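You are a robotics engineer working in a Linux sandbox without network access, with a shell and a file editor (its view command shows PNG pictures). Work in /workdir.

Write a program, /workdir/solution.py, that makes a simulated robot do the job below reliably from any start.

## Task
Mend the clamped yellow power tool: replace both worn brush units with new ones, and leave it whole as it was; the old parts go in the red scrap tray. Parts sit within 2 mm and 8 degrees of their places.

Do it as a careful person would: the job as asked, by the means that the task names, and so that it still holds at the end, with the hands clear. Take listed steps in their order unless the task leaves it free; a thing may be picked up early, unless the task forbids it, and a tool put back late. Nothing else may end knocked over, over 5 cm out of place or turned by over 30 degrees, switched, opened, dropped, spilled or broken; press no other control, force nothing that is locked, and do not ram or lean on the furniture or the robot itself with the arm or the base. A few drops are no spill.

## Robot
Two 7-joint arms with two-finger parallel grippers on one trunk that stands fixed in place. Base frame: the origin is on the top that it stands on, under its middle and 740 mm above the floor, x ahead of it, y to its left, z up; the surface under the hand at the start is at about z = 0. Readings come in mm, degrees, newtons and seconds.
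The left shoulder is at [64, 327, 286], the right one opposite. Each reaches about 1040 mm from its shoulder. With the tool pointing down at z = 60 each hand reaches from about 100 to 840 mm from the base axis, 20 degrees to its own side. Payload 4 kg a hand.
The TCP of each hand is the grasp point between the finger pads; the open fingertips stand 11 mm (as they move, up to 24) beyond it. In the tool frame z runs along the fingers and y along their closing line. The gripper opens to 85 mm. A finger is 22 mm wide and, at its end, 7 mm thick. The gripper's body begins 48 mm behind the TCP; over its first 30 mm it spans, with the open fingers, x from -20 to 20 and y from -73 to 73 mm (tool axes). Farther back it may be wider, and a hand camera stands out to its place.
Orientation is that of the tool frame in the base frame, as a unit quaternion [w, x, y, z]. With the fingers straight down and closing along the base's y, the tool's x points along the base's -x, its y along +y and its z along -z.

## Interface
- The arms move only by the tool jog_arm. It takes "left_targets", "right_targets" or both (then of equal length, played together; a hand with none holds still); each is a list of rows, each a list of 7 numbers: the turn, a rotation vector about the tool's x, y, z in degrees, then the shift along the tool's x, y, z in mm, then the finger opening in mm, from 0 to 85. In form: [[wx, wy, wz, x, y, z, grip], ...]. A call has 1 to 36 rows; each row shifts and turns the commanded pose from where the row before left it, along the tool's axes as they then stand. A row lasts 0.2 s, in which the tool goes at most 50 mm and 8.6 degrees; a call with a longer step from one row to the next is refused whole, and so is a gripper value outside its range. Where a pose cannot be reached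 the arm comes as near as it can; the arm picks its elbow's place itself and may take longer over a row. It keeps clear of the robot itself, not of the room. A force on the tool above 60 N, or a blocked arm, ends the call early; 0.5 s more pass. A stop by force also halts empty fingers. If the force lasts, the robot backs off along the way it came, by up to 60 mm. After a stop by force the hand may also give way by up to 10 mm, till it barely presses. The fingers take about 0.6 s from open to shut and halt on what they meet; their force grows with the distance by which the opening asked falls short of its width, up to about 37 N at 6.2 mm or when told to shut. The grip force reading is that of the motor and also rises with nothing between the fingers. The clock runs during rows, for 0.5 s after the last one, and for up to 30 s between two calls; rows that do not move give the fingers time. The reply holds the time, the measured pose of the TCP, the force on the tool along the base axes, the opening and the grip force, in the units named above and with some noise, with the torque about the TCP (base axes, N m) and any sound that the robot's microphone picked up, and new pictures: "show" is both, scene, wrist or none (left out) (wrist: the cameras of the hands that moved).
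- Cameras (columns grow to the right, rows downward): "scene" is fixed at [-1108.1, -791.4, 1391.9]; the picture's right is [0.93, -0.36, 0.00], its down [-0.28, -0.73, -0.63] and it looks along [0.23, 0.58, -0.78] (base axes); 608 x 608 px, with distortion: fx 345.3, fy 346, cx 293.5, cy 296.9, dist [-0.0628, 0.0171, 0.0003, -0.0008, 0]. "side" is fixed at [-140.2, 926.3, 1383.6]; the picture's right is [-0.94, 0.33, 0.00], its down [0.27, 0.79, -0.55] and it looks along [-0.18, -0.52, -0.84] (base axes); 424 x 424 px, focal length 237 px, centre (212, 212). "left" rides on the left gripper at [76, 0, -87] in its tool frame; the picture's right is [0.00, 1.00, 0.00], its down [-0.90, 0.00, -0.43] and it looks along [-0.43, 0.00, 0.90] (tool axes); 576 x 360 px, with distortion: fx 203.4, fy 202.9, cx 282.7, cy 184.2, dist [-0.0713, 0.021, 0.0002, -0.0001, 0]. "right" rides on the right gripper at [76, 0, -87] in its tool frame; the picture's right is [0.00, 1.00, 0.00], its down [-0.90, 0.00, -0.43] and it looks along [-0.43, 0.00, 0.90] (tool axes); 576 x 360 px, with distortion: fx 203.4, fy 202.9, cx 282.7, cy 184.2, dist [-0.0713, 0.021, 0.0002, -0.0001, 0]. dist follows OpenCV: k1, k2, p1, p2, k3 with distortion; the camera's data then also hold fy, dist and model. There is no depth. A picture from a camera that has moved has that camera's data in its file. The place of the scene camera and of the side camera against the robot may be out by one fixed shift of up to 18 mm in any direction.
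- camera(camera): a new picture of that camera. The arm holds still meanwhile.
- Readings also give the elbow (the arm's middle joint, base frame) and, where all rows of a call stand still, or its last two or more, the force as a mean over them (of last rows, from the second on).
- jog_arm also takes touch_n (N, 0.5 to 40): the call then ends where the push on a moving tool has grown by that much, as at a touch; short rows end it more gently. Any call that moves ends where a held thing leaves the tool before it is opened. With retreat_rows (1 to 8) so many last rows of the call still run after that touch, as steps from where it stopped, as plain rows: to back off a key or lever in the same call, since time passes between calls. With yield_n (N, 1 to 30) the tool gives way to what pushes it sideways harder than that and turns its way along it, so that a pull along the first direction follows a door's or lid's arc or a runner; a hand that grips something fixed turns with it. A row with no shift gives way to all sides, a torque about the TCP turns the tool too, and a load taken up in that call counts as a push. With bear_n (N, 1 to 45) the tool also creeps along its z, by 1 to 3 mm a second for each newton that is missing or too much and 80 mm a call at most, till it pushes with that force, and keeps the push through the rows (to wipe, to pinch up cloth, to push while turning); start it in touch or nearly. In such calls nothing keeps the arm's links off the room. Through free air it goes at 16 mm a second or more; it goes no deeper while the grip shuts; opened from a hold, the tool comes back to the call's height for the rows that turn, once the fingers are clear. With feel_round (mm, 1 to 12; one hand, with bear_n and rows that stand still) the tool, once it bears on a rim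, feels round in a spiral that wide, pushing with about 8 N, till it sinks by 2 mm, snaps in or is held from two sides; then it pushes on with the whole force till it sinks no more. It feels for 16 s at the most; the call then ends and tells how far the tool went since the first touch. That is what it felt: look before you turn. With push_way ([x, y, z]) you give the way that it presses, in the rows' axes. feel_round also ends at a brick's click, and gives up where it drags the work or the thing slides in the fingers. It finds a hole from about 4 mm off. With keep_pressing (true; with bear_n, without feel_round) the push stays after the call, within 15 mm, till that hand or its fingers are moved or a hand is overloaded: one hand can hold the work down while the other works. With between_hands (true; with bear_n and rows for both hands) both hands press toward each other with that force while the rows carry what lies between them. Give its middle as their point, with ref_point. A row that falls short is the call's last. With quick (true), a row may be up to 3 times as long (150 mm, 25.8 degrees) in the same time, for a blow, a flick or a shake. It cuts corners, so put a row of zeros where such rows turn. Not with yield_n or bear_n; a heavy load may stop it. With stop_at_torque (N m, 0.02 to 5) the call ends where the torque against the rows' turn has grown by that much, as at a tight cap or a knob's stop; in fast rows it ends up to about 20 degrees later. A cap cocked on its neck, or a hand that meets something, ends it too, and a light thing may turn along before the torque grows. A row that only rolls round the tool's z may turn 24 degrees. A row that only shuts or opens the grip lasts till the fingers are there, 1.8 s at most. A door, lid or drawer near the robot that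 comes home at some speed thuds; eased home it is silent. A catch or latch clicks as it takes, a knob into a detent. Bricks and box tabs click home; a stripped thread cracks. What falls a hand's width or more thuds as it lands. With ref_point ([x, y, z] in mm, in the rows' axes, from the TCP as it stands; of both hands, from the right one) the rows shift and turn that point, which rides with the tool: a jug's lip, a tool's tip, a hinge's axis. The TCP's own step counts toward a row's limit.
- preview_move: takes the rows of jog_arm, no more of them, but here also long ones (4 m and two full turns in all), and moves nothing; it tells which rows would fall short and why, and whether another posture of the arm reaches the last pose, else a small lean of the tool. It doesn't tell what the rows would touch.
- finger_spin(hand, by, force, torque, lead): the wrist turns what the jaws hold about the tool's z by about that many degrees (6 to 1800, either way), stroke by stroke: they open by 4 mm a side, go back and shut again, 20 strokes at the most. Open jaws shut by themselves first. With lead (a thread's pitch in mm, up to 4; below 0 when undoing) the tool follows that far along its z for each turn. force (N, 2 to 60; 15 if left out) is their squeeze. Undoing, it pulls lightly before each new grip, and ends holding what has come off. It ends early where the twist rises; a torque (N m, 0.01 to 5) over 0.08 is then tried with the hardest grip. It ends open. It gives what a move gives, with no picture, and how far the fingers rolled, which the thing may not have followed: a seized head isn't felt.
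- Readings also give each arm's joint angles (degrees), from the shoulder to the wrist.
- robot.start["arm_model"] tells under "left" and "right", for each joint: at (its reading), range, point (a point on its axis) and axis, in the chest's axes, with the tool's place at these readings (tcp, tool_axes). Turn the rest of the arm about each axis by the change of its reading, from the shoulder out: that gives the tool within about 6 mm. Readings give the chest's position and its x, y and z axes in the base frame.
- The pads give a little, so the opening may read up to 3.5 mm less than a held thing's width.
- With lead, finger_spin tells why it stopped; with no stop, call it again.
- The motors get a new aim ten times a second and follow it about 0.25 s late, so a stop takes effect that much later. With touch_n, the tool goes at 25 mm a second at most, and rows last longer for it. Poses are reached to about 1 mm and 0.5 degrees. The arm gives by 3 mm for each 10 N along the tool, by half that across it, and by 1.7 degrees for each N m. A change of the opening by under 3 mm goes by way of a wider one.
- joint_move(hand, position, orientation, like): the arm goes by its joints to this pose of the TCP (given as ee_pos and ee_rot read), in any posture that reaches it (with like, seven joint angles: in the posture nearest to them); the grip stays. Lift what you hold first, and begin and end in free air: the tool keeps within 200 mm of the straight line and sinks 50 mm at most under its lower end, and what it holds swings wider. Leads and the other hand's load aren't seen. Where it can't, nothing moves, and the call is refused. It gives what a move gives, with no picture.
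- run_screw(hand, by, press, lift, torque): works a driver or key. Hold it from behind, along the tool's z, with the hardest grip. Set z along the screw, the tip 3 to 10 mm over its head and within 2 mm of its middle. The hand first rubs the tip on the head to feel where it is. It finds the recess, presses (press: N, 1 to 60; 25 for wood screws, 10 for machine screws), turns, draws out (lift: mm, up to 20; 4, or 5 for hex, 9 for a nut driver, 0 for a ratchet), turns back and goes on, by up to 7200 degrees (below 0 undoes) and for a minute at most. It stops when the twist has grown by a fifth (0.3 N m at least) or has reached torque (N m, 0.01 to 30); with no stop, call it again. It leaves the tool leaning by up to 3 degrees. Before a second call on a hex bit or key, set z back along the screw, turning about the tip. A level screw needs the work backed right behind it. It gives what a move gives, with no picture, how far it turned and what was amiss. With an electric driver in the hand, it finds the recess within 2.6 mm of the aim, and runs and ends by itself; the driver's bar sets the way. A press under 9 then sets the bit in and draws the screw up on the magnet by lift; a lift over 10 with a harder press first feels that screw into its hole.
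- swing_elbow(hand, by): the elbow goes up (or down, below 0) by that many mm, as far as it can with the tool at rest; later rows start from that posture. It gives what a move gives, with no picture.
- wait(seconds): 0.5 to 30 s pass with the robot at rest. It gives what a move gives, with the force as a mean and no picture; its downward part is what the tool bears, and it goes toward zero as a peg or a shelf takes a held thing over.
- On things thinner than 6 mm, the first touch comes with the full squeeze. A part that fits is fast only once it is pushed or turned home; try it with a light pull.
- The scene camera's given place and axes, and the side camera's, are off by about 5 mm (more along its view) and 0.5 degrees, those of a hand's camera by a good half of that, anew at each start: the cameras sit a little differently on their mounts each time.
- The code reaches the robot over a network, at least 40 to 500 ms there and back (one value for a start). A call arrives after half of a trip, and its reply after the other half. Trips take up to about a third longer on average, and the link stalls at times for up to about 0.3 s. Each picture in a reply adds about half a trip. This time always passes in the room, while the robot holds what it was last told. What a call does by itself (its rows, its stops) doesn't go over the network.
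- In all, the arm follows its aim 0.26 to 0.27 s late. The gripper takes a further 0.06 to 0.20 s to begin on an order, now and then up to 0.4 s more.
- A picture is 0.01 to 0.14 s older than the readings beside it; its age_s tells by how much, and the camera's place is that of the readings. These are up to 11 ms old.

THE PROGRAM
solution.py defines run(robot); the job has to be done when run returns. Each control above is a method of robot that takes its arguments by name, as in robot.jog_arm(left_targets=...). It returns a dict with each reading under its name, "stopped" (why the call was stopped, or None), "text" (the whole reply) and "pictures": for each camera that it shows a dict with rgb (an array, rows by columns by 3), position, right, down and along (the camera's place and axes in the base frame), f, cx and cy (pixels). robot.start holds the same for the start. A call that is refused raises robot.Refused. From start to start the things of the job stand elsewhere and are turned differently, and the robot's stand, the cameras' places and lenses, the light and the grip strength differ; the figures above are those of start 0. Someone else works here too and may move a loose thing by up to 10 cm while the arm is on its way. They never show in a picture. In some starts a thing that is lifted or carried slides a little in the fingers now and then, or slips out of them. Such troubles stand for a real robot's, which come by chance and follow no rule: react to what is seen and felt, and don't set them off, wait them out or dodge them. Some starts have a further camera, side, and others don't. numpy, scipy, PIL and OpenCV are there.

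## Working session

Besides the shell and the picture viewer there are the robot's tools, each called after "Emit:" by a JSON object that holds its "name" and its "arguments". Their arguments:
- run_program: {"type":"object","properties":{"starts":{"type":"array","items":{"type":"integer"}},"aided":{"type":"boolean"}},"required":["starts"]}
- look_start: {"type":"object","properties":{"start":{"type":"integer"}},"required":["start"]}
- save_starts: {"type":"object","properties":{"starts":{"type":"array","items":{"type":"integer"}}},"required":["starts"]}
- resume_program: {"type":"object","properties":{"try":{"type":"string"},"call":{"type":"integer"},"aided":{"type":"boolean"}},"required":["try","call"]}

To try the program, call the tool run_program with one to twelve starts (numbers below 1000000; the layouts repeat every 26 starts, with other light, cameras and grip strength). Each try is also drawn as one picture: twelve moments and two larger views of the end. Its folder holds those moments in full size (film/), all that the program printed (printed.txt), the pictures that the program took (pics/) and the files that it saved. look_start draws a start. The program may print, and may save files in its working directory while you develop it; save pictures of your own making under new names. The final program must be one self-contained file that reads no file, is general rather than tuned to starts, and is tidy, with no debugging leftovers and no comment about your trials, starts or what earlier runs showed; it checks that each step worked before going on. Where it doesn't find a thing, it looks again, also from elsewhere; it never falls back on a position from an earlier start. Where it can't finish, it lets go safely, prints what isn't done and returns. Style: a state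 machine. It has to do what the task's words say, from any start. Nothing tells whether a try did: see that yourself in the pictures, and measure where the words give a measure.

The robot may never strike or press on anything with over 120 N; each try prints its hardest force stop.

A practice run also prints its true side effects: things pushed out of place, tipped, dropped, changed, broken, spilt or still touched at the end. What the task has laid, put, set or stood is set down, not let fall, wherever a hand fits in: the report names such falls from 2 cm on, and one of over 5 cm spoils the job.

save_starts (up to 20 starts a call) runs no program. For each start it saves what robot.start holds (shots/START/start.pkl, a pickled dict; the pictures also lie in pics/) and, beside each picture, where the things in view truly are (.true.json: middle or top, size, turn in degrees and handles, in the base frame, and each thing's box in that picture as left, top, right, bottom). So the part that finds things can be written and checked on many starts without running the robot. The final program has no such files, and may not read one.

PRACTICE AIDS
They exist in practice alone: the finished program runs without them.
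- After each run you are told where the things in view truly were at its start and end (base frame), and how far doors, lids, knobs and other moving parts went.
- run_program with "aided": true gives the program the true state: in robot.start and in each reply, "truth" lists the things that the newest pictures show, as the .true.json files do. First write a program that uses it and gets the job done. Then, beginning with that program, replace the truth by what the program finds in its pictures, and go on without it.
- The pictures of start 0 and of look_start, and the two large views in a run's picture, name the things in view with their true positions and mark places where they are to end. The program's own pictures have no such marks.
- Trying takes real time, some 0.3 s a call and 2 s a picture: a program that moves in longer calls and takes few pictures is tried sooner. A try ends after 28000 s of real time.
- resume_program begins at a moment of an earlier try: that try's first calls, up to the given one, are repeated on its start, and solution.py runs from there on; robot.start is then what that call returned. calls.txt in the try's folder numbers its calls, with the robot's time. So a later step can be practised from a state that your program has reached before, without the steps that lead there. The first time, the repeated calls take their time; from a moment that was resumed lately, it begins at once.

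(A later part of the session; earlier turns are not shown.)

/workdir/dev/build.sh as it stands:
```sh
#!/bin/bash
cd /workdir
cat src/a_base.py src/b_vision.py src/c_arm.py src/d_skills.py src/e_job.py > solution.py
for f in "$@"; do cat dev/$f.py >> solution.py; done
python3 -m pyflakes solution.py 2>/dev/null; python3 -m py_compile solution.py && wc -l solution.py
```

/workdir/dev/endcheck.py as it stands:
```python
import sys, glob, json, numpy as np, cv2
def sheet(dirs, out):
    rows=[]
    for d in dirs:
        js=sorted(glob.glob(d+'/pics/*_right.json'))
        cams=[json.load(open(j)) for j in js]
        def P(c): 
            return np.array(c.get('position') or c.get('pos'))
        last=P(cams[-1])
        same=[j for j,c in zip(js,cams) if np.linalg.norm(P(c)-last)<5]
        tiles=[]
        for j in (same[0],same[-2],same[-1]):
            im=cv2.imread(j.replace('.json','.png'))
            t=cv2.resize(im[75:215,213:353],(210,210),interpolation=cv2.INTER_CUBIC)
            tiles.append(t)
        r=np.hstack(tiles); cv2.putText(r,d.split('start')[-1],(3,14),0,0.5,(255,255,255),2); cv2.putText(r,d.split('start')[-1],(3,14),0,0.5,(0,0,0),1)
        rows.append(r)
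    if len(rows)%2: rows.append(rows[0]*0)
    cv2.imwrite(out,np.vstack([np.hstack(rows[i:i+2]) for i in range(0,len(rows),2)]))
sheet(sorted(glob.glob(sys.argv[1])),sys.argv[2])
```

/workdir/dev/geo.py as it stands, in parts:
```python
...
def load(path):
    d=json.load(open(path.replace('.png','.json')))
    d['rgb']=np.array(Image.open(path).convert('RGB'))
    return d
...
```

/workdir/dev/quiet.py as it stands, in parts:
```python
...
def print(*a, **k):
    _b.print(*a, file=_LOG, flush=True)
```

```bash
cd /workdir && dev/build.sh && rm -rf tmp/src_v045 && cp -r src tmp/src_v045 && cp solution.py tmp/solution_045.py && awk 'length>120' solution.py | wc -l; grep -nE "open\(|pickle|truth|trace|TODO|debug|start [0-9]" solution.py; grep -n "print(" solution.py; cat src/b_vision.py
```

```text
1219 solution.py
0
946:                print(f'{state.__name__}: {trouble}')
1214:        print('Not done: ' + '; '.join(undone) if undone else

# ---------------------------------------------------------------- vision

class View:
    """A picture of the hand's camera, placed by the hand's pose and the camera's pose on the hand."""

    def __init__(self, picture, hand, mount):
        self.rgb, self.hand = picture['rgb'], hand
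        self.K = vec((picture['f'], 0, picture['cx'] - 0.5),
                     (0, picture.get('fy', picture['f']), picture['cy'] - 0.5), (0, 0, 1))
        self.dist = vec(*picture.get('dist', np.zeros(5)))
        self.gain = np.clip(np.median(self.rgb[:len(self.rgb) // 2, :, 2]) / WOOD[2], 0.7, 2.5)
        self.remount(mount)

    def remount(self, mount):
        T = self.hand @ mount
        self.R, self.eye = T[:3, :3], T[:3, 3]

    def exposed(self, colours):
        return np.minimum(self.gain * np.asarray(colours), 255)

    def project(self, points):
        q = (np.asarray(points, float) - self.eye) @ self.R
        x, y = np.moveaxis(np.clip(q[..., :2] / np.maximum(q[..., 2:], 1e-3), -3, 3), -1, 0)
        k1, k2, p1, p2, k3 = self.dist
        r = x * x + y * y
        s = 1 + r * (k1 + r * (k2 + r * k3))
        x, y = x * s + 2 * p1 * x * y + p2 * (r + 2 * x * x), y * s + 2 * p2 * x * y + p1 * (r + 2 * y * y)
        return np.stack([x, y], -1) * self.K.diagonal()[:2] + self.K[:2, 2]

    def bearings(self, pixels):
        flat = cv2.undistortPointsIter(np.asarray(pixels, float).reshape(-1, 1, 2), self.K, self.dist, None, None,
                                       (cv2.TERM_CRITERIA_COUNT, 20, 0)).reshape(-1, 2)
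        return unit(np.c_[flat, np.ones(len(flat))])

    def on_level(self, pixel, z):
        ray = self.R @ self.bearings(pixel)[0]
        return self.eye + ray * (z - self.eye[2]) / min(ray[2], -1e-3)

    def sample(self, points):
        """The colours at a grid of points; black where they are out of sight."""
        uv = self.project(points).astype(np.float32)
        return cv2.remap(self.rgb, uv[..., 0], uv[..., 1], cv2.INTER_CUBIC)

    def colour(self, T, xs, ys):
        """The median colour of a patch of the plane z = 0 of the pose T."""
        return np.median(self.sample(apply(T, grid(np.linspace(*xs, 7), np.linspace(*ys, 7), 0))), (0, 1))


def matched(views):
    """For each two views that overlap: both of them, and the bearings in each of the features that they share."""
    sift = cv2.SIFT_create(contrastThreshold=0.015, enable_precise_upscale=True)
    found = []
    for view in views:
        keys, descriptors = sift.detectAndCompute(cv2.cvtColor(view.rgb, cv2.COLOR_RGB2GRAY), None)
        if len(keys) > 1:
            found.append((view, view.bearings([key.pt for key in keys]), descriptors))
    pairs = []
    for (a, rays_a, of_a), (b, rays_b, of_b) in itertools.combinations(found, 2):
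        good = [m for m, rival in cv2.BFMatcher().knnMatch(of_a, of_b, k=2) if m.distance < 0.7 * rival.distance]
        rays_a, rays_b = rays_a[[m.queryIdx for m in good]], rays_b[[m.trainIdx for m in good]]
        off_hand = norm(rays_a - rays_b, axis=1) > 0.02
        if off_hand.sum() >= 5 and norm(a.eye - b.eye) > 25:
            pairs.append((a, b, rays_a[off_hand], rays_b[off_hand]))
    return pairs


def calibrate(views, mount):
    """The camera's pose on the hand that makes the views agree, and how many matched features bear it out."""
    pairs = matched(views)
    if not pairs:
        return mount, 0

    def misses(x):
        """By how many pixels each pair of matched rays fails to meet."""
        for view in views:
            view.remount(mount @ pose(x[:3], turn(*x[3:])))
        out = []
        for a, b, rays_a, rays_b in pairs:
            rays_a, rays_b = rays_a @ a.R.T, rays_b @ b.R.T
            across_a, across_b = np.cross(b.eye - a.eye, rays_a), np.cross(b.eye - a.eye, rays_b)
            out.append(a.K[0, 0] * (across_a * rays_b).sum(1) / np.sqrt((across_a ** 2 + across_b ** 2).sum(1)))
        return np.concatenate(out)

    x = np.zeros(6)
    for scale in (3., 0.7, 0.2):
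        x = least_squares(misses, x, loss='cauchy', f_scale=scale).x
    return mount @ pose(x[:3], turn(*x[3:])), int((np.abs(misses(x)) < 0.5).sum())


def tones(rgb):
    """Brightness, yellowness and redness on a log scale, so that the light only adds a constant."""
    return (np.log(rgb + 12.) @ vec((0.2, 0.5, 1), (0.2, 0.5, -1), (0.2, -1, 0))).astype(np.float32)


def distinct(hits, kind):
    """Of (likeness, pose) pairs that lie on one another, the best one; the best of all comes first."""
    kept = []
    for likeness, T in sorted(hits, key=lambda hit: -hit[0]):
        if all(norm(kind.spot(T) - kind.spot(other)) > 0.6 * norm(np.ptp(kind.corners, axis=0)) for _, other in kept):
            kept.append((likeness, T))
    return kept


def match(view, kind, spot, reach, least, yaw_step=15, stances=None):
    """The resting poses within reach of a spot whose drawing is at least so much like the picture."""
    play = np.abs(view.project(spot + reach * vec((1, 0, 0), (0, 1, 0))) - view.project(spot)).max(0)
    span = np.ptp(view.project(spot + kind.corners), axis=0).max()
    step = int(np.clip(span / 20, 1, 8))
    border = max(2.5, 11 * view.K[0, 0] / norm(spot - view.eye) / step)
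    height, width = np.array(view.rgb.shape[:2]) // step
    scene = tones(cv2.resize(view.rgb[:height * step, :width * step], (width, height), interpolation=cv2.INTER_AREA))
    ground = view.exposed(WOOD)
    hits = []
    for stance, yaw in itertools.product(stances or STANCES[kind], range(0, 360, yaw_step)):
        T = kind.resting(turn(0, 0, yaw) @ stance, spot)
        corners = view.project(apply(T, kind.corners)) / step
        low, high = np.floor(corners.min(0) - border).astype(int), np.ceil(corners.max(0) + border).astype(int)
        start = np.maximum(low - play / step, 0).astype(int)
        stop = np.minimum(high + play / step, (width, height)).astype(int)
        if (stop - start < high - low).any():
            continue
        pixels = np.mgrid[low[1]:high[1], low[0]:high[0]][::-1].reshape(2, -1).T * step + (step - 1) / 2
        fill, owner, level = kind.paint(view, T, pixels, 0.4 + 0.5 * step)
        colours = view.exposed(np.where(level[:, None], kind.lit[:, owner], kind.colours[owner]))
        drawings = tones(fill @ (colours - ground) + ground).reshape(-1, *(high - low)[::-1], 3)
        window = scene[start[1]:stop[1], start[0]:stop[0]]
        likeness = np.max([cv2.matchTemplate(window, drawing, cv2.TM_CCOEFF_NORMED) for drawing in drawings], 0)
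        middle = apply(T, kind.middle)
        while likeness.max() >= least:
            _, best, _, at = cv2.minMaxLoc(likeness)
            seen = view.on_level(view.project(middle) + (start + at - low) * step, middle[2])
            hits.append((best, pose(seen - middle) @ T))
            cv2.circle(likeness, at, int(0.6 * span / step) + 1, -1, -1)
    return distinct(hits, kind)


def scan(view, kind, level, least):
    """Like match, for a thing that stands upright anywhere on a level that the view shows beyond the fingers."""
    height, width = view.rgb.shape[:2]
    hits = []
    for pixel in itertools.product(np.linspace(0.07, 0.93, 9) * width, np.linspace(0.09, 0.55, 4) * height):
        spot = view.on_level(pixel, level)
        far = norm(spot - view.eye)
        if far < 1.7 * (view.eye[2] - level):
            hits += match(view, kind, spot, 0.19 * far, least, yaw_step=30, stances=UPRIGHT)
    return distinct(hits, kind)


def changes(before, now, kind):
    """The spots of about a kind's size in which two views from one place show the bench differently."""
    cell = 2
    spots = grid(np.arange(-100, 520, cell), np.arange(-620, 480, cell), 6)
    old, new = before.sample(spots), now.sample(spots)
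    in_sight = cv2.erode(np.uint8(old.any(-1) & new.any(-1)), np.ones((13, 13), np.uint8))
    unlike = norm(cv2.GaussianBlur(tones(new) - tones(old), None, 1.2), axis=-1) > 0.18
    _, _, stats, middles = cv2.connectedComponentsWithStats(
        cv2.morphologyEx(in_sight * unlike, cv2.MORPH_OPEN, np.ones((3, 3), np.uint8)))
    sizes = stats[:, cv2.CC_STAT_AREA] * cell ** 2 / np.prod(np.sort(np.ptp(kind.corners, axis=0))[1:])
    return [vec(*spots[0, 0, :2] + cell * middle[::-1], 0) for middle in middles[(0.2 < sizes) & (sizes < 4)]]


class Patch:
    """The pixels of a view on a thing and a margin round it, taken as flat faces before a smooth ground."""

    def __init__(self, view, shape, T, margin, mix):
        self.view, self.shape = view, shape
        self.layers = shape.faces(apply(inv(T), view.eye))
        corners = view.project(apply(T, shape.corners))
        size = view.rgb.shape[1::-1]
        low = np.clip(corners.min(0) - margin - 2, 0, size).astype(int)
        high = np.clip(corners.max(0) + margin + 3, 0, size).astype(int)
        pixels = np.mgrid[low[0]:high[0], low[1]:high[1]].reshape(2, -1).T
        filled = shape.paint(view, T, pixels, abs(margin), self.layers)[0].sum(1)
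        self.pixels = pixels[filled > (0.16 if margin > 0 else 0.84)]
        self.values = view.rgb[self.pixels[:, 1], self.pixels[:, 0]] @ mix
        self.ramp = np.c_[np.ones(len(self.pixels)), (self.pixels - corners.mean(0)) / 20]

    def misfit(self, T, blur):
        """What the best colours leave unexplained; faces of one box are kept alike."""
        fill, owner, _ = self.shape.paint(self.view, T, self.pixels, blur, self.layers)
        A = np.c_[fill @ np.eye(len(self.shape.boxes))[owner], (1 - fill.sum(1))[:, None] * self.ramp, fill]
        ridge = np.r_[np.full(A.shape[1] - len(owner), 1e-3), np.full(len(owner), 2.)]
        return (A @ np.linalg.solve(A.T @ A + np.diag(ridge), A.T @ self.values) - self.values).ravel()

    def contrast(self):
        return (self.values - self.ramp @ np.linalg.lstsq(self.ramp, self.values, rcond=None)[0]).ravel()


def fit(views, shape, T, play, margin=3., mix=np.eye(3) - 0.6 * np.outer(WOOD, WOOD) / np.dot(WOOD, WOOD)):
    """Refines a pose and tells what share of the pictures' contrast it explains.

    play is the error to expect along and about each of the thing's axes, 0 where there is none. mix turns rgb
    into the channels to compare; by default it plays down the shadows on the bench.
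    """
    free = np.flatnonzero(play)

    def placed(x):
        change = np.zeros(6)
        change[free] = x[:-1]
        return T @ pose(change[:3], turn(*change[3:]))

    def misfit(x):
        return np.concatenate([patch.misfit(placed(x), x[-1]) for patch in patches] + [12 * x[:-1] / vec(*play)[free]])

    x = np.r_[np.zeros(len(free)), 1.]
    bounds = np.r_[np.full(len(free), -25), 0.45], np.r_[np.full(len(free), 25), 2.]
    for _ in range(3):
        patches = [Patch(view, shape, placed(x), margin, mix) for view in views]
        patches = [patch for patch in patches if len(patch.pixels) > 30]
        if not patches:
            return T, 0.
        x = least_squares(misfit, x, bounds=bounds, loss='soft_l1', f_scale=8., ftol=1e-4, max_nfev=20).x
    return placed(x), 1 - (misfit(x) ** 2).sum() / (1 + sum((patch.contrast() ** 2).sum() for patch in patches))


def refine(views, kind, T, play):
    """Like fit. The cover's label gives its place and which way it points; upside down its ends look alike."""
    def arrow(T):
        return sum(view.colour(T, (18, 21), (-3, 3))[1] - view.colour(T, (24, 27), (side * 6, side * 8))[1]
                   for view in views for side in (1, -1))

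    if kind is not COVER:
        return fit(views, kind, T, play)
    if tilt(T) > 90:
        T, explained = fit(views, TROUGH, T, (3, 3, 0, 0, 0, 8), mix=vec((0.3,), (0,), (-1,)))
        return max(T, T @ pose(R=turn(0, 0, 180)), key=lambda T: T[0, 0]), explained
    T, explained = fit(views, LABEL, T, play, margin=5., mix=vec((1,), (0,), (-1,)))
    return max(T, T @ pose(2 * LABEL.middle * (1, 0, 0), turn(0, 0, 180)), key=arrow), explained


class Bench:
    """What views from high above tell of the bench ahead of the robot's feet."""

    CELL = 3
    SPOTS = grid(np.arange(150, 660, CELL), np.arange(-660, 660, CELL), 0)

    def __init__(self, views, home):
        bare = known = False
        for view in views:
            shades = tones(view.sample(self.SPOTS))
            unlike = np.abs(shades - np.median(shades[:70, 100:-100], (0, 1)))
            bare |= (unlike < (0.3, 0.17, 0.24)).all(-1)
            known |= (unlike < (0.55, 0.12, 0.2)).all(-1)
            for share in np.linspace(0, 0.27, 8):
                known |= GRINDER.distance(apply(inv(home), self.SPOTS + share * (view.eye - self.SPOTS))) < 8
        areas = cv2.connectedComponents(np.uint8(self.depth(known) > 12))[1]
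        open_bench = self.depth((areas == 0) | ~np.isin(areas, areas[0])) < 14
        open_bench[0] = True
        large = self.depth(self.depth(~open_bench) < 45) < 55
        behind_front = cv2.dilate(np.float32(self.CELL * large * np.cumsum(large, 0)), np.ones((1, 17)))
        self.height = np.minimum(4 * behind_front, 290)             # large things may be as tall as a leaflet stand
        self.room = self.depth(np.pad(bare, 1))[1:-1, 1:-1]         # the width of bare wood round each spot

    def depth(self, mask):
        return self.CELL * cv2.distanceTransform(mask.astype(np.uint8), cv2.DIST_L2, 5)

    def clearance(self, points):
        """How far points keep above the large things."""
        cells = ((points - self.SPOTS[0, 0])[..., :2] // self.CELL).astype(int)
        height = self.height[tuple(np.clip(cells, 0, np.subtract(self.height.shape, 1)).T)] * (cells[..., 0] >= 0)
        return np.where(height > 0, points[..., 2] - height, np.inf).min()


def content(view, home, pocket):
    """What a pocket shows: a brass cap brighter than the housing, a grey one, or the yellow housing in shadow."""
    cap, housing = view.colour(home @ pocket, (-0.5, 4.2), (-5, 5)), view.colour(home, (50, 62), (-10, 10))
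    if cap[1] > 0.85 * housing[1]:
        return 'new'
    return 'worn' if cap[0] < 1.9 * cap[2] else 'empty'


def soot(view, tray):
    """The square millimetres of the scrap tray that look dark and not red."""
    cells = apply(tray, grid(np.arange(-50, 51), np.arange(-38, 39), -10))
    red, green, _ = np.moveaxis(view.sample(cells).astype(float), -1, 0)
    return cells[(red < 0.6 * np.median(red)) & (red < 1.8 * green)]
```

Emit:
{"name": "run_program", "arguments": {"starts": [300015,311126,322237,333348,344459,355560,366671,377782,388893,399904,410015,421126]}}

```text
start 300015: the program ran to its end; ended at 417 s after 226 calls; force stops 0; side effects: none; picture: runs/045_start300015/film.png
truly, at the start (base frame, mm): tail cover middle [151.0, 5.0, 68.0], turned -90.0 degrees; scrap tray top [31.0, -210.0, 4.0], turned -93.0 degrees; grinder leaflet middle [439.0, 181.0, 133.0], turned -102.0 degrees; loose mains plug middle [427.0, -160.0, 12.0], turned -90.0 degrees; black mains lead middle [377.0, -194.0, 8.0]
truly, at the end (base frame, mm): tail cover middle [151.0, 5.0, 68.0], turned -90.0 degrees; worn brush unit middle [51.0, -215.0, 17.0], turned -92.0 degrees; worn brush unit middle [21.0, -217.0, 17.0], turned 88.0 degrees; scrap tray top [31.0, -210.0, 4.0], turned -93.0 degrees; grinder leaflet middle [439.0, 181.0, 133.0], turned -102.0 degrees; black mains lead middle [377.0, -194.0, 8.0]; loose mains plug middle [427.0, -160.0, 12.0], turned -90.0 degrees; spares tray middle [22.0, 187.0, 4.0], turned -74.0 degrees; red scrap tray middle [31.0, -210.0, 11.0], turned -93.0 degrees
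Done: both brush units are new, the worn ones are in the scrap tray and the cover is shut.

start 311126: the program ran to its end; ended at 409 s after 222 calls; force stops 0; side effects: none; picture: runs/045_start311126/film.png
truly, at the start (base frame, mm): tail cover middle [151.0, 5.0, 68.0], turned -90.0 degrees; scrap tray top [31.0, -210.0, 4.0], turned -93.0 degrees; grinder leaflet middle [448.0, 230.0, 133.0], turned -96.0 degrees; loose mains plug middle [427.0, -160.0, 12.0], turned -90.0 degrees; black mains lead middle [377.0, -194.0, 8.0]; stator middle [208.0, 645.0, 33.0], turned -90.0 degrees
truly, at the end (base frame, mm): tail cover middle [151.0, 5.0, 68.0], turned -90.0 degrees; worn brush unit middle [51.0, -213.0, 17.0], turned -93.0 degrees; worn brush unit middle [20.0, -214.0, 17.0], turned 94.0 degrees; scrap tray top [31.0, -210.0, 4.0], turned -93.0 degrees; grinder leaflet middle [448.0, 230.0, 133.0], turned -96.0 degrees; black mains lead middle [377.0, -194.0, 8.0]; loose mains plug middle [427.0, -160.0, 12.0], turned -90.0 degrees; spares tray middle [5.0, 198.0, 4.0], turned -109.0 degrees; stator middle [208.0, 645.0, 33.0], turned -90.0 degrees; red scrap tray middle [31.0, -210.0, 11.0], turned -93.0 degrees
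Done: both brush units are new, the worn ones are in the scrap tray and the cover is shut.

start 322237: the program ran to its end; ended at 433 s after 224 calls; force stops 0; side effects: none; picture: runs/045_start322237/film.png
truly, at the start (base frame, mm): tail cover middle [151.0, 5.0, 68.0], turned -90.0 degrees; scrap tray top [31.0, -210.0, 4.0], turned -93.0 degrees; grinder leaflet middle [359.0, 122.0, 133.0], turned -91.0 degrees; loose mains plug middle [427.0, -160.0, 12.0], turned -90.0 degrees; black mains lead middle [377.0, -194.0, 8.0]
truly, at the end (base frame, mm): tail cover middle [151.0, 5.0, 68.0], turned -90.0 degrees; worn brush unit middle [50.0, -214.0, 17.0], turned -92.0 degrees; worn brush unit middle [19.0, -216.0, 17.0], turned 83.0 degrees; scrap tray top [31.0, -210.0, 4.0], turned -93.0 degrees; grinder leaflet middle [359.0, 122.0, 133.0], turned -91.0 degrees; black mains lead middle [377.0, -194.0, 8.0]; loose mains plug middle [427.0, -160.0, 12.0], turned -90.0 degrees; spares tray middle [15.0, 191.0, 4.0], turned -63.0 degrees; red scrap tray middle [31.0, -210.0, 11.0], turned -93.0 degrees
Done: both brush units are new, the worn ones are in the scrap tray and the cover is shut.

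start 333348: the program ran to its end; ended at 425 s after 228 calls; force stops 0; side effects: none; picture: runs/045_start333348/film.png
truly, at the start (base frame, mm): tail cover middle [151.0, 5.0, 68.0], turned -90.0 degrees; scrap tray top [31.0, -210.0, 4.0], turned -93.0 degrees; grinder leaflet middle [343.0, 188.0, 133.0], turned -87.0 degrees; loose mains plug middle [427.0, -160.0, 12.0], turned -90.0 degrees; black mains lead middle [377.0, -194.0, 8.0]; stator middle [208.0, 645.0, 33.0], turned -90.0 degrees
truly, at the end (base frame, mm): tail cover middle [151.0, 5.0, 68.0], turned -90.0 degrees; worn brush unit middle [51.0, -212.0, 17.0], turned -91.0 degrees; worn brush unit middle [20.0, -213.0, 17.0], turned 90.0 degrees; scrap tray top [31.0, -210.0, 4.0], turned -93.0 degrees; grinder leaflet middle [343.0, 188.0, 133.0], turned -87.0 degrees; black mains lead middle [377.0, -194.0, 8.0]; loose mains plug middle [427.0, -160.0, 12.0], turned -90.0 degrees; spares tray middle [3.0, 206.0, 4.0], turned -80.0 degrees; stator middle [208.0, 645.0, 33.0], turned -90.0 degrees; red scrap tray middle [31.0, -210.0, 11.0], turned -93.0 degrees
Done: both brush units are new, the worn ones are in the scrap tray and the cover is shut.

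start 344459: the program ran to its end; ended at 477 s after 224 calls; force stops 0; side effects: none; picture: runs/045_start344459/film.png
truly, at the start (base frame, mm): tail cover middle [151.0, 5.0, 68.0], turned -90.0 degrees; scrap tray top [31.0, -210.0, 4.0], turned -93.0 degrees; grinder leaflet middle [353.0, 226.0, 133.0], turned -84.0 degrees; loose mains plug middle [427.0, -160.0, 12.0], turned -90.0 degrees; black mains lead middle [377.0, -194.0, 8.0]
truly, at the end (base frame, mm): tail cover middle [151.0, 5.0, 68.0], turned -90.0 degrees; worn brush unit middle [52.0, -219.0, 17.0], turned -93.0 degrees; worn brush unit middle [20.0, -216.0, 17.0], turned 85.0 degrees; scrap tray top [31.0, -210.0, 4.0], turned -93.0 degrees; grinder leaflet middle [353.0, 226.0, 133.0], turned -84.0 degrees; black mains lead middle [377.0, -194.0, 8.0]; spares tray middle [25.0, 173.0, 4.0], turned -80.0 degrees; loose mains plug middle [427.0, -160.0, 12.0], turned -90.0 degrees; red scrap tray middle [31.0, -210.0, 11.0], turned -93.0 degrees
Done: both brush units are new, the worn ones are in the scrap tray and the cover is shut.

start 355560: the program ran to its end; ended at 399 s after 222 calls; force stops 0; side effects: none; picture: runs/045_start355560/film.png
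truly, at the start (base frame, mm): tail cover middle [151.0, 5.0, 68.0], turned -90.0 degrees; scrap tray top [31.0, -210.0, 4.0], turned -93.0 degrees; grinder leaflet middle [448.0, 230.0, 133.0], turned -96.0 degrees; loose mains plug middle [427.0, -160.0, 12.0], turned -90.0 degrees; black mains lead middle [377.0, -194.0, 8.0]; stator middle [208.0, 645.0, 33.0], turned -90.0 degrees
truly, at the end (base frame, mm): tail cover middle [151.0, 5.0, 68.0], turned -90.0 degrees; worn brush unit middle [55.0, -217.0, 17.0], turned -91.0 degrees; worn brush unit middle [18.0, -217.0, 17.0], turned 89.0 degrees; scrap tray top [31.0, -210.0, 4.0], turned -93.0 degrees; grinder leaflet middle [448.0, 230.0, 133.0], turned -96.0 degrees; black mains lead middle [377.0, -194.0, 8.0]; loose mains plug middle [427.0, -160.0, 12.0], turned -90.0 degrees; stator middle [208.0, 645.0, 33.0], turned -90.0 degrees; spares tray middle [5.0, 198.0, 4.0], turned -109.0 degrees; red scrap tray middle [31.0, -210.0, 11.0], turned -93.0 degrees
Done: both brush units are new, the worn ones are in the scrap tray and the cover is shut.

start 366671: the program ran to its end; ended at 361 s after 224 calls; force stops 0; side effects: none; picture: runs/045_start366671/film.png
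truly, at the start (base frame, mm): tail cover middle [151.0, 5.0, 68.0], turned -90.0 degrees; scrap tray top [31.0, -210.0, 4.0], turned -93.0 degrees; grinder leaflet middle [359.0, 122.0, 133.0], turned -91.0 degrees; loose mains plug middle [427.0, -160.0, 12.0], turned -90.0 degrees; stator middle [208.0, 645.0, 33.0], turned -90.0 degrees; black mains lead middle [377.0, -194.0, 8.0]; fan cowl middle [96.0, 525.0, 21.0], turned -90.0 degrees; motor leaflet middle [435.0, 830.0, 133.0], turned -90.0 degrees
truly, at the end (base frame, mm): tail cover middle [151.0, 5.0, 68.0], turned -90.0 degrees; worn brush unit middle [52.0, -212.0, 17.0], turned -93.0 degrees; worn brush unit middle [18.0, -213.0, 17.0], turned 89.0 degrees; scrap tray top [31.0, -210.0, 4.0], turned -93.0 degrees; grinder leaflet middle [359.0, 122.0, 133.0], turned -91.0 degrees; stator middle [208.0, 645.0, 33.0], turned -90.0 degrees; fan cowl middle [96.0, 525.0, 21.0], turned -90.0 degrees; motor leaflet middle [435.0, 830.0, 133.0], turned -90.0 degrees; black mains lead middle [377.0, -194.0, 8.0]; loose mains plug middle [427.0, -160.0, 12.0], turned -90.0 degrees; spares tray middle [15.0, 191.0, 4.0], turned -63.0 degrees; red scrap tray middle [31.0, -210.0, 11.0], turned -93.0 degrees
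Done: both brush units are new, the worn ones are in the scrap tray and the cover is shut.

start 377782: the program ran to its end; ended at 629 s after 315 calls; force stops 0; side effects: none; picture: runs/045_start377782/film.png
truly, at the start (base frame, mm): tail cover middle [151.0, 5.0, 68.0], turned -90.0 degrees; scrap tray top [31.0, -210.0, 4.0], turned -93.0 degrees; grinder leaflet middle [343.0, 188.0, 133.0], turned -87.0 degrees; motor leaflet middle [435.0, 830.0, 133.0], turned -90.0 degrees; loose mains plug middle [427.0, -160.0, 12.0], turned -90.0 degrees; black mains lead middle [377.0, -194.0, 8.0]; stator middle [208.0, 645.0, 33.0], turned -90.0 degrees
truly, at the end (base frame, mm): tail cover middle [151.0, 5.0, 68.0], turned -90.0 degrees; worn brush unit middle [53.0, -212.0, 17.0], turned -92.0 degrees; worn brush unit middle [21.0, -213.0, 17.0], turned 87.0 degrees; scrap tray top [31.0, -210.0, 4.0], turned -93.0 degrees; grinder leaflet middle [343.0, 188.0, 133.0], turned -87.0 degrees; motor leaflet middle [435.0, 830.0, 133.0], turned -90.0 degrees; stator middle [208.0, 645.0, 33.0], turned -90.0 degrees; black mains lead middle [377.0, -194.0, 8.0]; loose mains plug middle [427.0, -160.0, 12.0], turned -90.0 degrees; spares tray middle [3.0, 206.0, 4.0], turned -80.0 degrees; red scrap tray middle [31.0, -210.0, 11.0], turned -93.0 degrees
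seat_unit: the new unit did not go into its pocket
fetch_cover: the tail cover is not where it was seen
Done: both brush units are new, the worn ones are in the scrap tray and the cover is shut.

start 388893: the program ran to its end; ended at 413 s after 224 calls; force stops 0; side effects: none; picture: runs/045_start388893/film.png
truly, at the start (base frame, mm): tail cover middle [151.0, 5.0, 68.0], turned -90.0 degrees; scrap tray top [31.0, -210.0, 4.0], turned -93.0 degrees; grinder leaflet middle [353.0, 226.0, 133.0], turned -84.0 degrees; loose mains plug middle [427.0, -160.0, 12.0], turned -90.0 degrees; black mains lead middle [377.0, -194.0, 8.0]; stator middle [208.0, 645.0, 33.0], turned -90.0 degrees; motor leaflet middle [435.0, 830.0, 133.0], turned -90.0 degrees; fan cowl middle [96.0, 525.0, 21.0], turned -90.0 degrees
truly, at the end (base frame, mm): tail cover middle [151.0, 5.0, 68.0], turned -90.0 degrees; worn brush unit middle [49.0, -216.0, 17.0], turned -92.0 degrees; worn brush unit middle [19.0, -215.0, 17.0], turned 91.0 degrees; scrap tray top [31.0, -210.0, 4.0], turned -93.0 degrees; grinder leaflet middle [353.0, 226.0, 133.0], turned -84.0 degrees; stator middle [208.0, 645.0, 33.0], turned -90.0 degrees; motor leaflet middle [435.0, 830.0, 133.0], turned -90.0 degrees; fan cowl middle [96.0, 525.0, 21.0], turned -90.0 degrees; spares tray middle [25.0, 173.0, 4.0], turned -80.0 degrees; black mains lead middle [377.0, -194.0, 8.0]; loose mains plug middle [427.0, -160.0, 12.0], turned -90.0 degrees; red scrap tray middle [31.0, -210.0, 11.0], turned -93.0 degrees
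Done: both brush units are new, the worn ones are in the scrap tray and the cover is shut.

start 399904: the program ran to its end; ended at 364 s after 221 calls; force stops 0; side effects: none; picture: runs/045_start399904/film.png
truly, at the start (base frame, mm): tail cover middle [151.0, 5.0, 68.0], turned -90.0 degrees; scrap tray top [31.0, -210.0, 4.0], turned -93.0 degrees; loose mains plug middle [428.0, -160.0, 12.0], turned -90.0 degrees; black mains lead middle [377.0, -194.0, 8.0]; grinder leaflet middle [400.0, 255.0, 133.0], turned -94.0 degrees
truly, at the end (base frame, mm): tail cover middle [151.0, 5.0, 68.0], turned -90.0 degrees; worn brush unit middle [50.0, -219.0, 17.0], turned -91.0 degrees; worn brush unit middle [21.0, -220.0, 17.0], turned 87.0 degrees; scrap tray top [31.0, -210.0, 4.0], turned -93.0 degrees; grinder leaflet middle [400.0, 255.0, 133.0], turned -94.0 degrees; black mains lead middle [377.0, -194.0, 8.0]; loose mains plug middle [428.0, -160.0, 12.0], turned -90.0 degrees; spares tray middle [8.0, 163.0, 4.0], turned -115.0 degrees; red scrap tray middle [31.0, -210.0, 11.0], turned -93.0 degrees
Done: both brush units are new, the worn ones are in the scrap tray and the cover is shut.

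start 410015: the program ran to its end; ended at 412 s after 234 calls; force stops 0; side effects: none; picture: runs/045_start410015/film.png
truly, at the start (base frame, mm): tail cover middle [151.0, 5.0, 68.0], turned -90.0 degrees; scrap tray top [31.0, -210.0, 4.0], turned -93.0 degrees; grinder leaflet middle [447.0, 124.0, 133.0], turned -90.0 degrees; loose mains plug middle [427.0, -160.0, 12.0], turned -90.0 degrees; motor leaflet middle [435.0, 830.0, 133.0], turned -90.0 degrees; stator middle [208.0, 645.0, 33.0], turned -90.0 degrees; black mains lead middle [377.0, -194.0, 8.0]
truly, at the end (base frame, mm): tail cover middle [151.0, 5.0, 68.0], turned -90.0 degrees; worn brush unit middle [48.0, -218.0, 17.0], turned -92.0 degrees; worn brush unit middle [20.0, -218.0, 17.0], turned 91.0 degrees; scrap tray top [31.0, -210.0, 4.0], turned -93.0 degrees; grinder leaflet middle [447.0, 124.0, 133.0], turned -90.0 degrees; motor leaflet middle [435.0, 830.0, 133.0], turned -90.0 degrees; stator middle [208.0, 645.0, 33.0], turned -90.0 degrees; black mains lead middle [377.0, -194.0, 8.0]; loose mains plug middle [427.0, -160.0, 12.0], turned -90.0 degrees; spares tray middle [13.0, 209.0, 4.0], turned -104.0 degrees; red scrap tray middle [31.0, -210.0, 11.0], turned -93.0 degrees
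seat_unit: the arm was held up on its way
Done: both brush units are new, the worn ones are in the scrap tray and the cover is shut.

start 421126: the program ran to its end; ended at 467 s after 246 calls; force stops 0; side effects: none; picture: runs/045_start421126/film.png
truly, at the start (base frame, mm): tail cover middle [151.0, 5.0, 68.0], turned -90.0 degrees; scrap tray top [31.0, -210.0, 4.0], turned -93.0 degrees; grinder leaflet middle [425.0, 165.0, 133.0], turned -102.0 degrees; loose mains plug middle [427.0, -160.0, 12.0], turned -90.0 degrees; black mains lead middle [377.0, -194.0, 8.0]
truly, at the end (base frame, mm): tail cover middle [151.0, 5.0, 68.0], turned -90.0 degrees; worn brush unit middle [49.0, -218.0, 17.0], turned -91.0 degrees; worn brush unit middle [19.0, -214.0, 17.0], turned 88.0 degrees; scrap tray top [31.0, -210.0, 4.0], turned -93.0 degrees; grinder leaflet middle [425.0, 165.0, 133.0], turned -102.0 degrees; spares tray middle [10.0, 127.0, 4.0], turned -75.0 degrees; black mains lead middle [377.0, -194.0, 8.0]; loose mains plug middle [427.0, -160.0, 12.0], turned -90.0 degrees; red scrap tray middle [31.0, -210.0, 11.0], turned -93.0 degrees
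fetch_cover: the tail cover is not where it was seen
Done: both brush units are new, the worn ones are in the scrap tray and the cover is shut.
```

```bash
cd /workdir && python3 dev/endcheck.py 'runs/045_start*' tmp/e045.png; ls runs/045_start410015; grep -n -iE "stop" runs/045_start410015/calls.txt | cut -c1-260 | head -40; for d in runs/045*; do echo $d; cat $d/printed.txt; done
```

```text
calls.txt
film
film.png
pics
printed.txt
solution.py
runs/045_start300015
Done: both brush units are new, the worn ones are in the scrap tray and the cover is shut.
runs/045_start311126
Done: both brush units are new, the worn ones are in the scrap tray and the cover is shut.
runs/045_start322237
Done: both brush units are new, the worn ones are in the scrap tray and the cover is shut.
runs/045_start333348
Done: both brush units are new, the worn ones are in the scrap tray and the cover is shut.
runs/045_start344459
Done: both brush units are new, the worn ones are in the scrap tray and the cover is shut.
runs/045_start355560
Done: both brush units are new, the worn ones are in the scrap tray and the cover is shut.
runs/045_start366671
Done: both brush units are new, the worn ones are in the scrap tray and the cover is shut.
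runs/045_start377782
seat_unit: the new unit did not go into its pocket
fetch_cover: the tail cover is not where it was seen
Done: both brush units are new, the worn ones are in the scrap tray and the cover is shut.
runs/045_start388893
Done: both brush units are new, the worn ones are in the scrap tray and the cover is shut.
runs/045_start399904
Done: both brush units are new, the worn ones are in the scrap tray and the cover is shut.
runs/045_start410015
seat_unit: the arm was held up on its way
Done: both brush units are new, the worn ones are in the scrap tray and the cover is shut.
runs/045_start421126
fetch_cover: the tail cover is not where it was seen
Done: both brush units are new, the worn ones are in the scrap tray and the cover is shut.
```

View /workdir/tmp/e045.png

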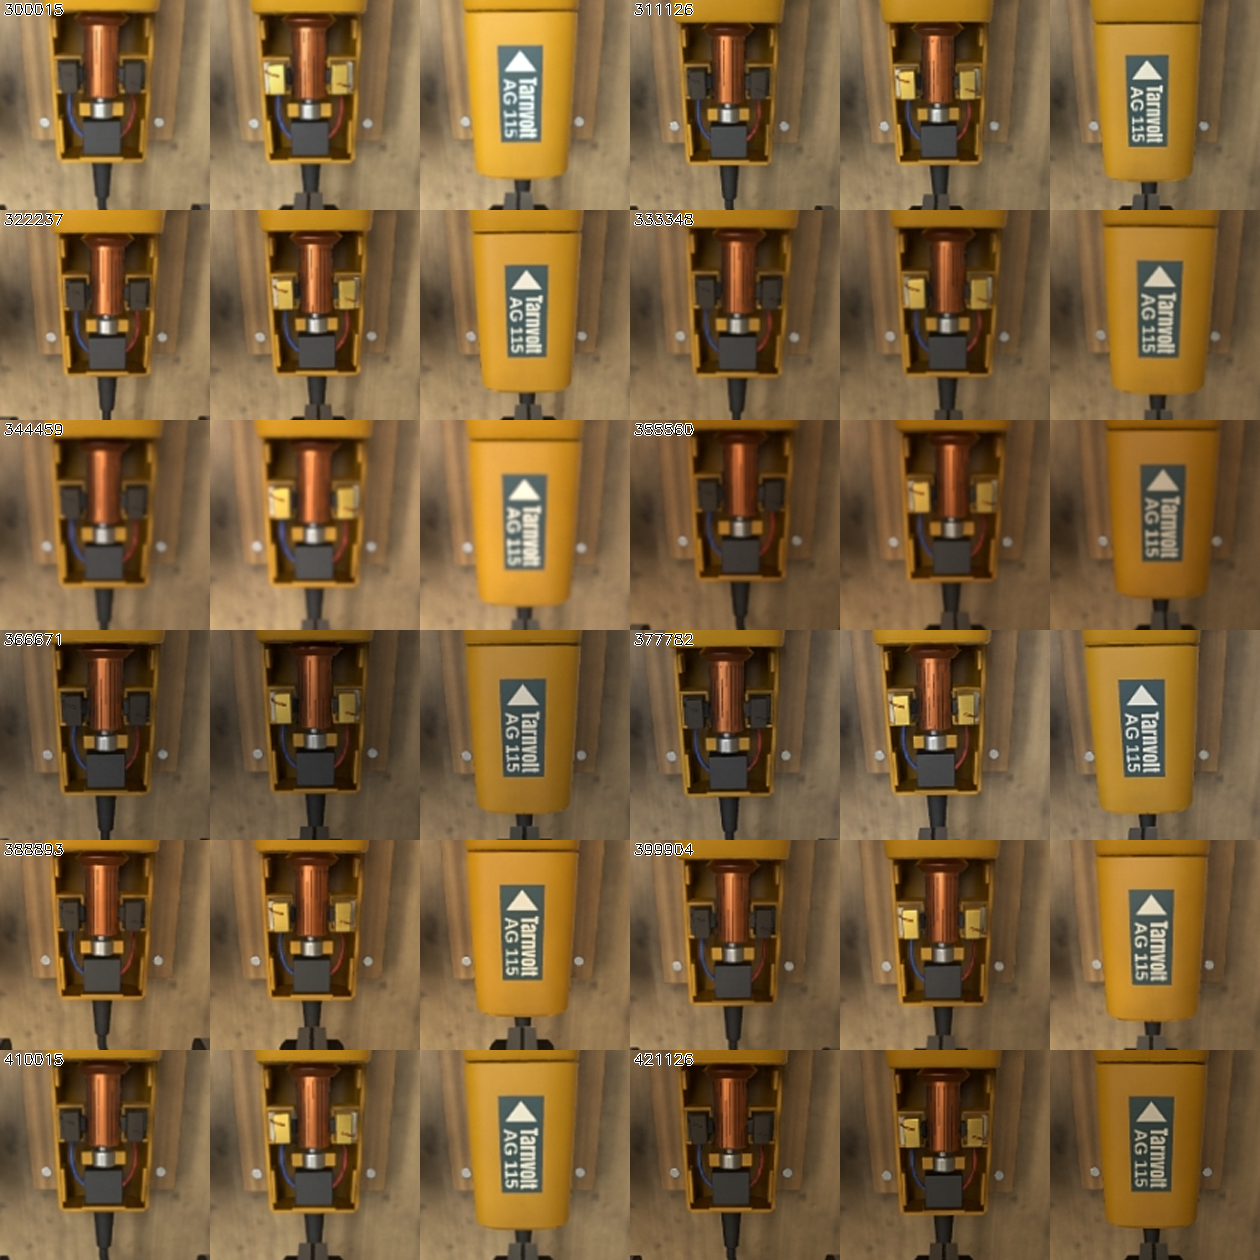

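```bash
cd /workdir && cat dev/sheet.py; ls runs/045_start410015/pics | grep png | tr '\n' ' '; echo; sed -n 120,190p runs/045_start410015/calls.txt | cut -c1-200
```

```text
import sys, glob, cv2, numpy as np
d,lo,hi,out=sys.argv[1],int(sys.argv[2]),int(sys.argv[3]),sys.argv[4]
t=[]
for f in sorted(glob.glob(d+'/pics/*_right.png')):
    n=int(f.split('/')[-1].split('_')[0])
    if lo<=n<=hi:
        im=cv2.resize(cv2.imread(f),(480,300),interpolation=cv2.INTER_AREA); cv2.putText(im,str(n),(5,20),0,0.7,(255,255,255),2); t.append(im)
while len(t)%3: t.append(t[0]*0)
cv2.imwrite(out,np.vstack([np.hstack(t[i:i+3]) for i in range(0,len(t),3)]))
000_left.png 000_right.png 000_scene.png 000_side.png 004_right.png 008_right.png 013_right.png 017_right.png 022_right.png 027_right.png 032_right.png 037_right.png 040_right.png 050_right.png 067_right.png 083_right.png 095_right.png 100_right.png 115_right.png 127_right.png 131_right.png 137_right.png 144_right.png 147_right.png 156_right.png 174_right.png 180_right.png 187_right.png 191_right.png 208_right.png 225_right.png 229_right.png 237_right.png 240_right.png 249_right.png 266_right.png 
120 214.9 s jog_arm
121 216.8 s jog_arm
122 217.2 s camera
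123 219.0 s jog_arm
124 220.1 s jog_arm
125 221.8 s jog_arm
126 222.2 s preview_move
127 224.6 s jog_arm
128 227.7 s jog_arm
129 230.8 s jog_arm
130 231.0 s camera
131 232.8 s jog_arm
132 235.6 s jog_arm
133 237.5 s jog_arm
134 239.4 s jog_arm
135 240.9 s jog_arm
136 241.1 s preview_move
137 242.8 s jog_arm
138 244.6 s jog_arm
139 245.7 s jog_arm
140 247.6 s jog_arm
141 250.7 s jog_arm
142 252.3 s jog_arm
143 252.4 s preview_move
144 254.4 s jog_arm
145 258.3 s jog_arm
146 258.5 s camera
147 258.8 s preview_move
148 259.0 s preview_move
149 262.9 s jog_arm
150 266.0 s jog_arm
151 266.2 s camera
152 271.5 s preview_move
153 271.7 s preview_move
154 271.9 s preview_move
155 273.6 s jog_arm
156 276.0 s jog_arm
157 278.5 s jog_arm
158 278.7 s camera
159 283.7 s jog_arm
160 285.6 s jog_arm
161 285.8 s camera
162 287.9 s jog_arm
163 289.1 s jog_arm
164 290.8 s jog_arm
165 291.0 s preview_move
166 292.9 s jog_arm
167 295.5 s jog_arm
168 295.7 s preview_move
169 297.6 s jog_arm
170 299.7 s jog_arm
171 299.9 s preview_move
172 300.1 s preview_move
173 300.3 s preview_move
174 302.5 s jog_arm
175 308.6 s jog_arm
176 311.5 s jog_arm
177 311.7 s camera
178 313.6 s jog_arm
179 316.5 s jog_arm
180 318.5 s jog_arm
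181 320.0 s jog_arm
182 321.5 s jog_arm
183 321.7 s preview_move
184 323.4 s jog_arm
185 325.2 s jog_arm
186 327.1 s jog_arm
187 330.2 s jog_arm
188 331.8 s jog_arm
189 331.9 s preview_move
190 333.9 s jog_arm
```

```bash
cd /workdir && for s in 410015 377782 421126; do echo == $s; python3 - <<EOF
import glob, json
for i,f in enumerate(sorted(glob.glob('runs/045_start$s/pics/*right*.json'))):
    j=json.load(open(f)); print(i, f.split('/')[-1], [round(x) for x in j['position']], end=' | ')
print()
EOF
done
```

```text
== 410015
0 000_right.json [297, 52, 409] | 1 004_right.json [154, 20, 416] | 2 008_right.json [155, -60, 417] | 3 013_right.json [115, 11, 258] | 4 017_right.json [115, 85, 244] | 5 022_right.json [151, 47, 258] | 6 027_right.json [151, 7, 255] | 7 032_right.json [150, 82, 210] | 8 037_right.json [212, -24, 278] | 9 040_right.json [211, 74, 280] | 10 050_right.json [152, 82, 164] | 11 067_right.json [152, 46, 237] | 12 083_right.json [-57, -166, 157] | 13 095_right.json [-58, -164, 157] | 14 100_right.json [153, 47, 236] | 15 115_right.json [-52, -161, 159] | 16 127_right.json [-58, -165, 158] | 17 131_right.json [152, 48, 237] | 18 137_right.json [-72, 185, 157] | 19 144_right.json [-63, 204, 147] | 20 147_right.json [-64, 209, 131] | 21 156_right.json [95, 17, 205] | 22 174_right.json [152, 48, 238] | 23 180_right.json [-66, 183, 157] | 24 187_right.json [-53, 231, 145] | 25 191_right.json [-55, 225, 129] | 26 208_right.json [208, 17, 205] | 27 225_right.json [152, 47, 238] | 28 229_right.json [278, -325, 181] | 29 237_right.json [408, -324, 136] | 30 240_right.json [411, -323, 90] | 31 249_right.json [152, 93, 189] | 32 266_right.json [153, 47, 238] | 
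== 377782
0 000_right.json [299, 4, 436] | 1 004_right.json [153, 21, 417] | 2 008_right.json [152, -60, 416] | 3 014_right.json [112, 5, 261] | 4 018_right.json [111, 79, 246] | 5 024_right.json [148, 43, 259] | 6 028_right.json [148, 3, 257] | 7 033_right.json [148, 77, 212] | 8 039_right.json [209, -22, 279] | 9 042_right.json [209, 76, 279] | 10 052_right.json [150, 83, 165] | 11 069_right.json [148, 49, 236] | 12 085_right.json [-57, -166, 157] | 13 097_right.json [-56, -160, 156] | 14 102_right.json [149, 49, 236] | 15 117_right.json [-56, -162, 159] | 16 129_right.json [-57, -161, 158] | 17 133_right.json [151, 47, 237] | 18 139_right.json [-91, 182, 157] | 19 145_right.json [-67, 181, 147] | 20 148_right.json [-71, 178, 134] | 21 157_right.json [95, 18, 206] | 22 176_right.json [371, -420, 182] | 23 182_right.json [348, -418, 147] | 24 185_right.json [348, -418, 126] | 25 194_right.json [94, 18, 205] | 26 211_right.json [149, 48, 237] | 27 216_right.json [-87, 182, 158] | 28 222_right.json [-71, 209, 148] | 29 225_right.json [-74, 209, 133] | 30 236_right.json [205, 17, 205] | 31 256_right.json [150, 47, 237] | 32 260_right.json [276, -348, 181] | 33 267_right.json [404, -347, 135] | 34 273_right.json [272, -349, 181] | 35 276_right.json [272, -347, 307] | 36 281_right.json [233, -315, 178] | 37 298_right.json [238, -358, 186] | 38 302_right.json [236, -363, 140] | 39 319_right.json [373, -419, 182] | 40 328_right.json [414, -343, 152] | 41 331_right.json [413, -342, 109] | 42 339_right.json [153, 78, 205] | 43 356_right.json [151, 47, 237] | 
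== 421126
0 000_right.json [300, -16, 476] | 1 005_right.json [155, 20, 418] | 2 008_right.json [156, -60, 418] | 3 014_right.json [117, 9, 258] | 4 018_right.json [117, 84, 242] | 5 023_right.json [152, 46, 258] | 6 028_right.json [153, 6, 256] | 7 033_right.json [153, 81, 209] | 8 038_right.json [211, -24, 278] | 9 041_right.json [213, 74, 279] | 10 051_right.json [152, 82, 165] | 11 068_right.json [154, 47, 236] | 12 084_right.json [-58, -163, 158] | 13 096_right.json [-60, -162, 158] | 14 101_right.json [151, 46, 236] | 15 116_right.json [-52, -163, 158] | 16 128_right.json [-58, -163, 156] | 17 132_right.json [152, 46, 237] | 18 138_right.json [-37, 148, 182] | 19 143_right.json [-64, 130, 148] | 20 146_right.json [-63, 123, 132] | 21 155_right.json [96, 16, 206] | 22 173_right.json [152, 46, 238] | 23 178_right.json [-26, 105, 181] | 24 183_right.json [-55, 86, 147] | 25 187_right.json [-57, 91, 134] | 26 198_right.json [207, 18, 206] | 27 215_right.json [151, 48, 236] | 28 220_right.json [276, -327, 182] | 29 226_right.json [408, -325, 137] | 30 232_right.json [273, -323, 182] | 31 235_right.json [273, -323, 307] | 32 239_right.json [258, -323, 180] | 33 250_right.json [334, -391, 137] | 34 254_right.json [337, -382, 92] | 35 264_right.json [155, 94, 190] | 36 281_right.json [152, 46, 237] | 
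```

```bash
cd /workdir && python3 dev/sheet.py runs/045_start410015 180 229 tmp/a.png; python3 dev/sheet.py runs/045_start377782 260 339 tmp/b.png; python3 dev/sheet.py runs/045_start421126 220 264 tmp/c.png
```

```text
(no output)
```

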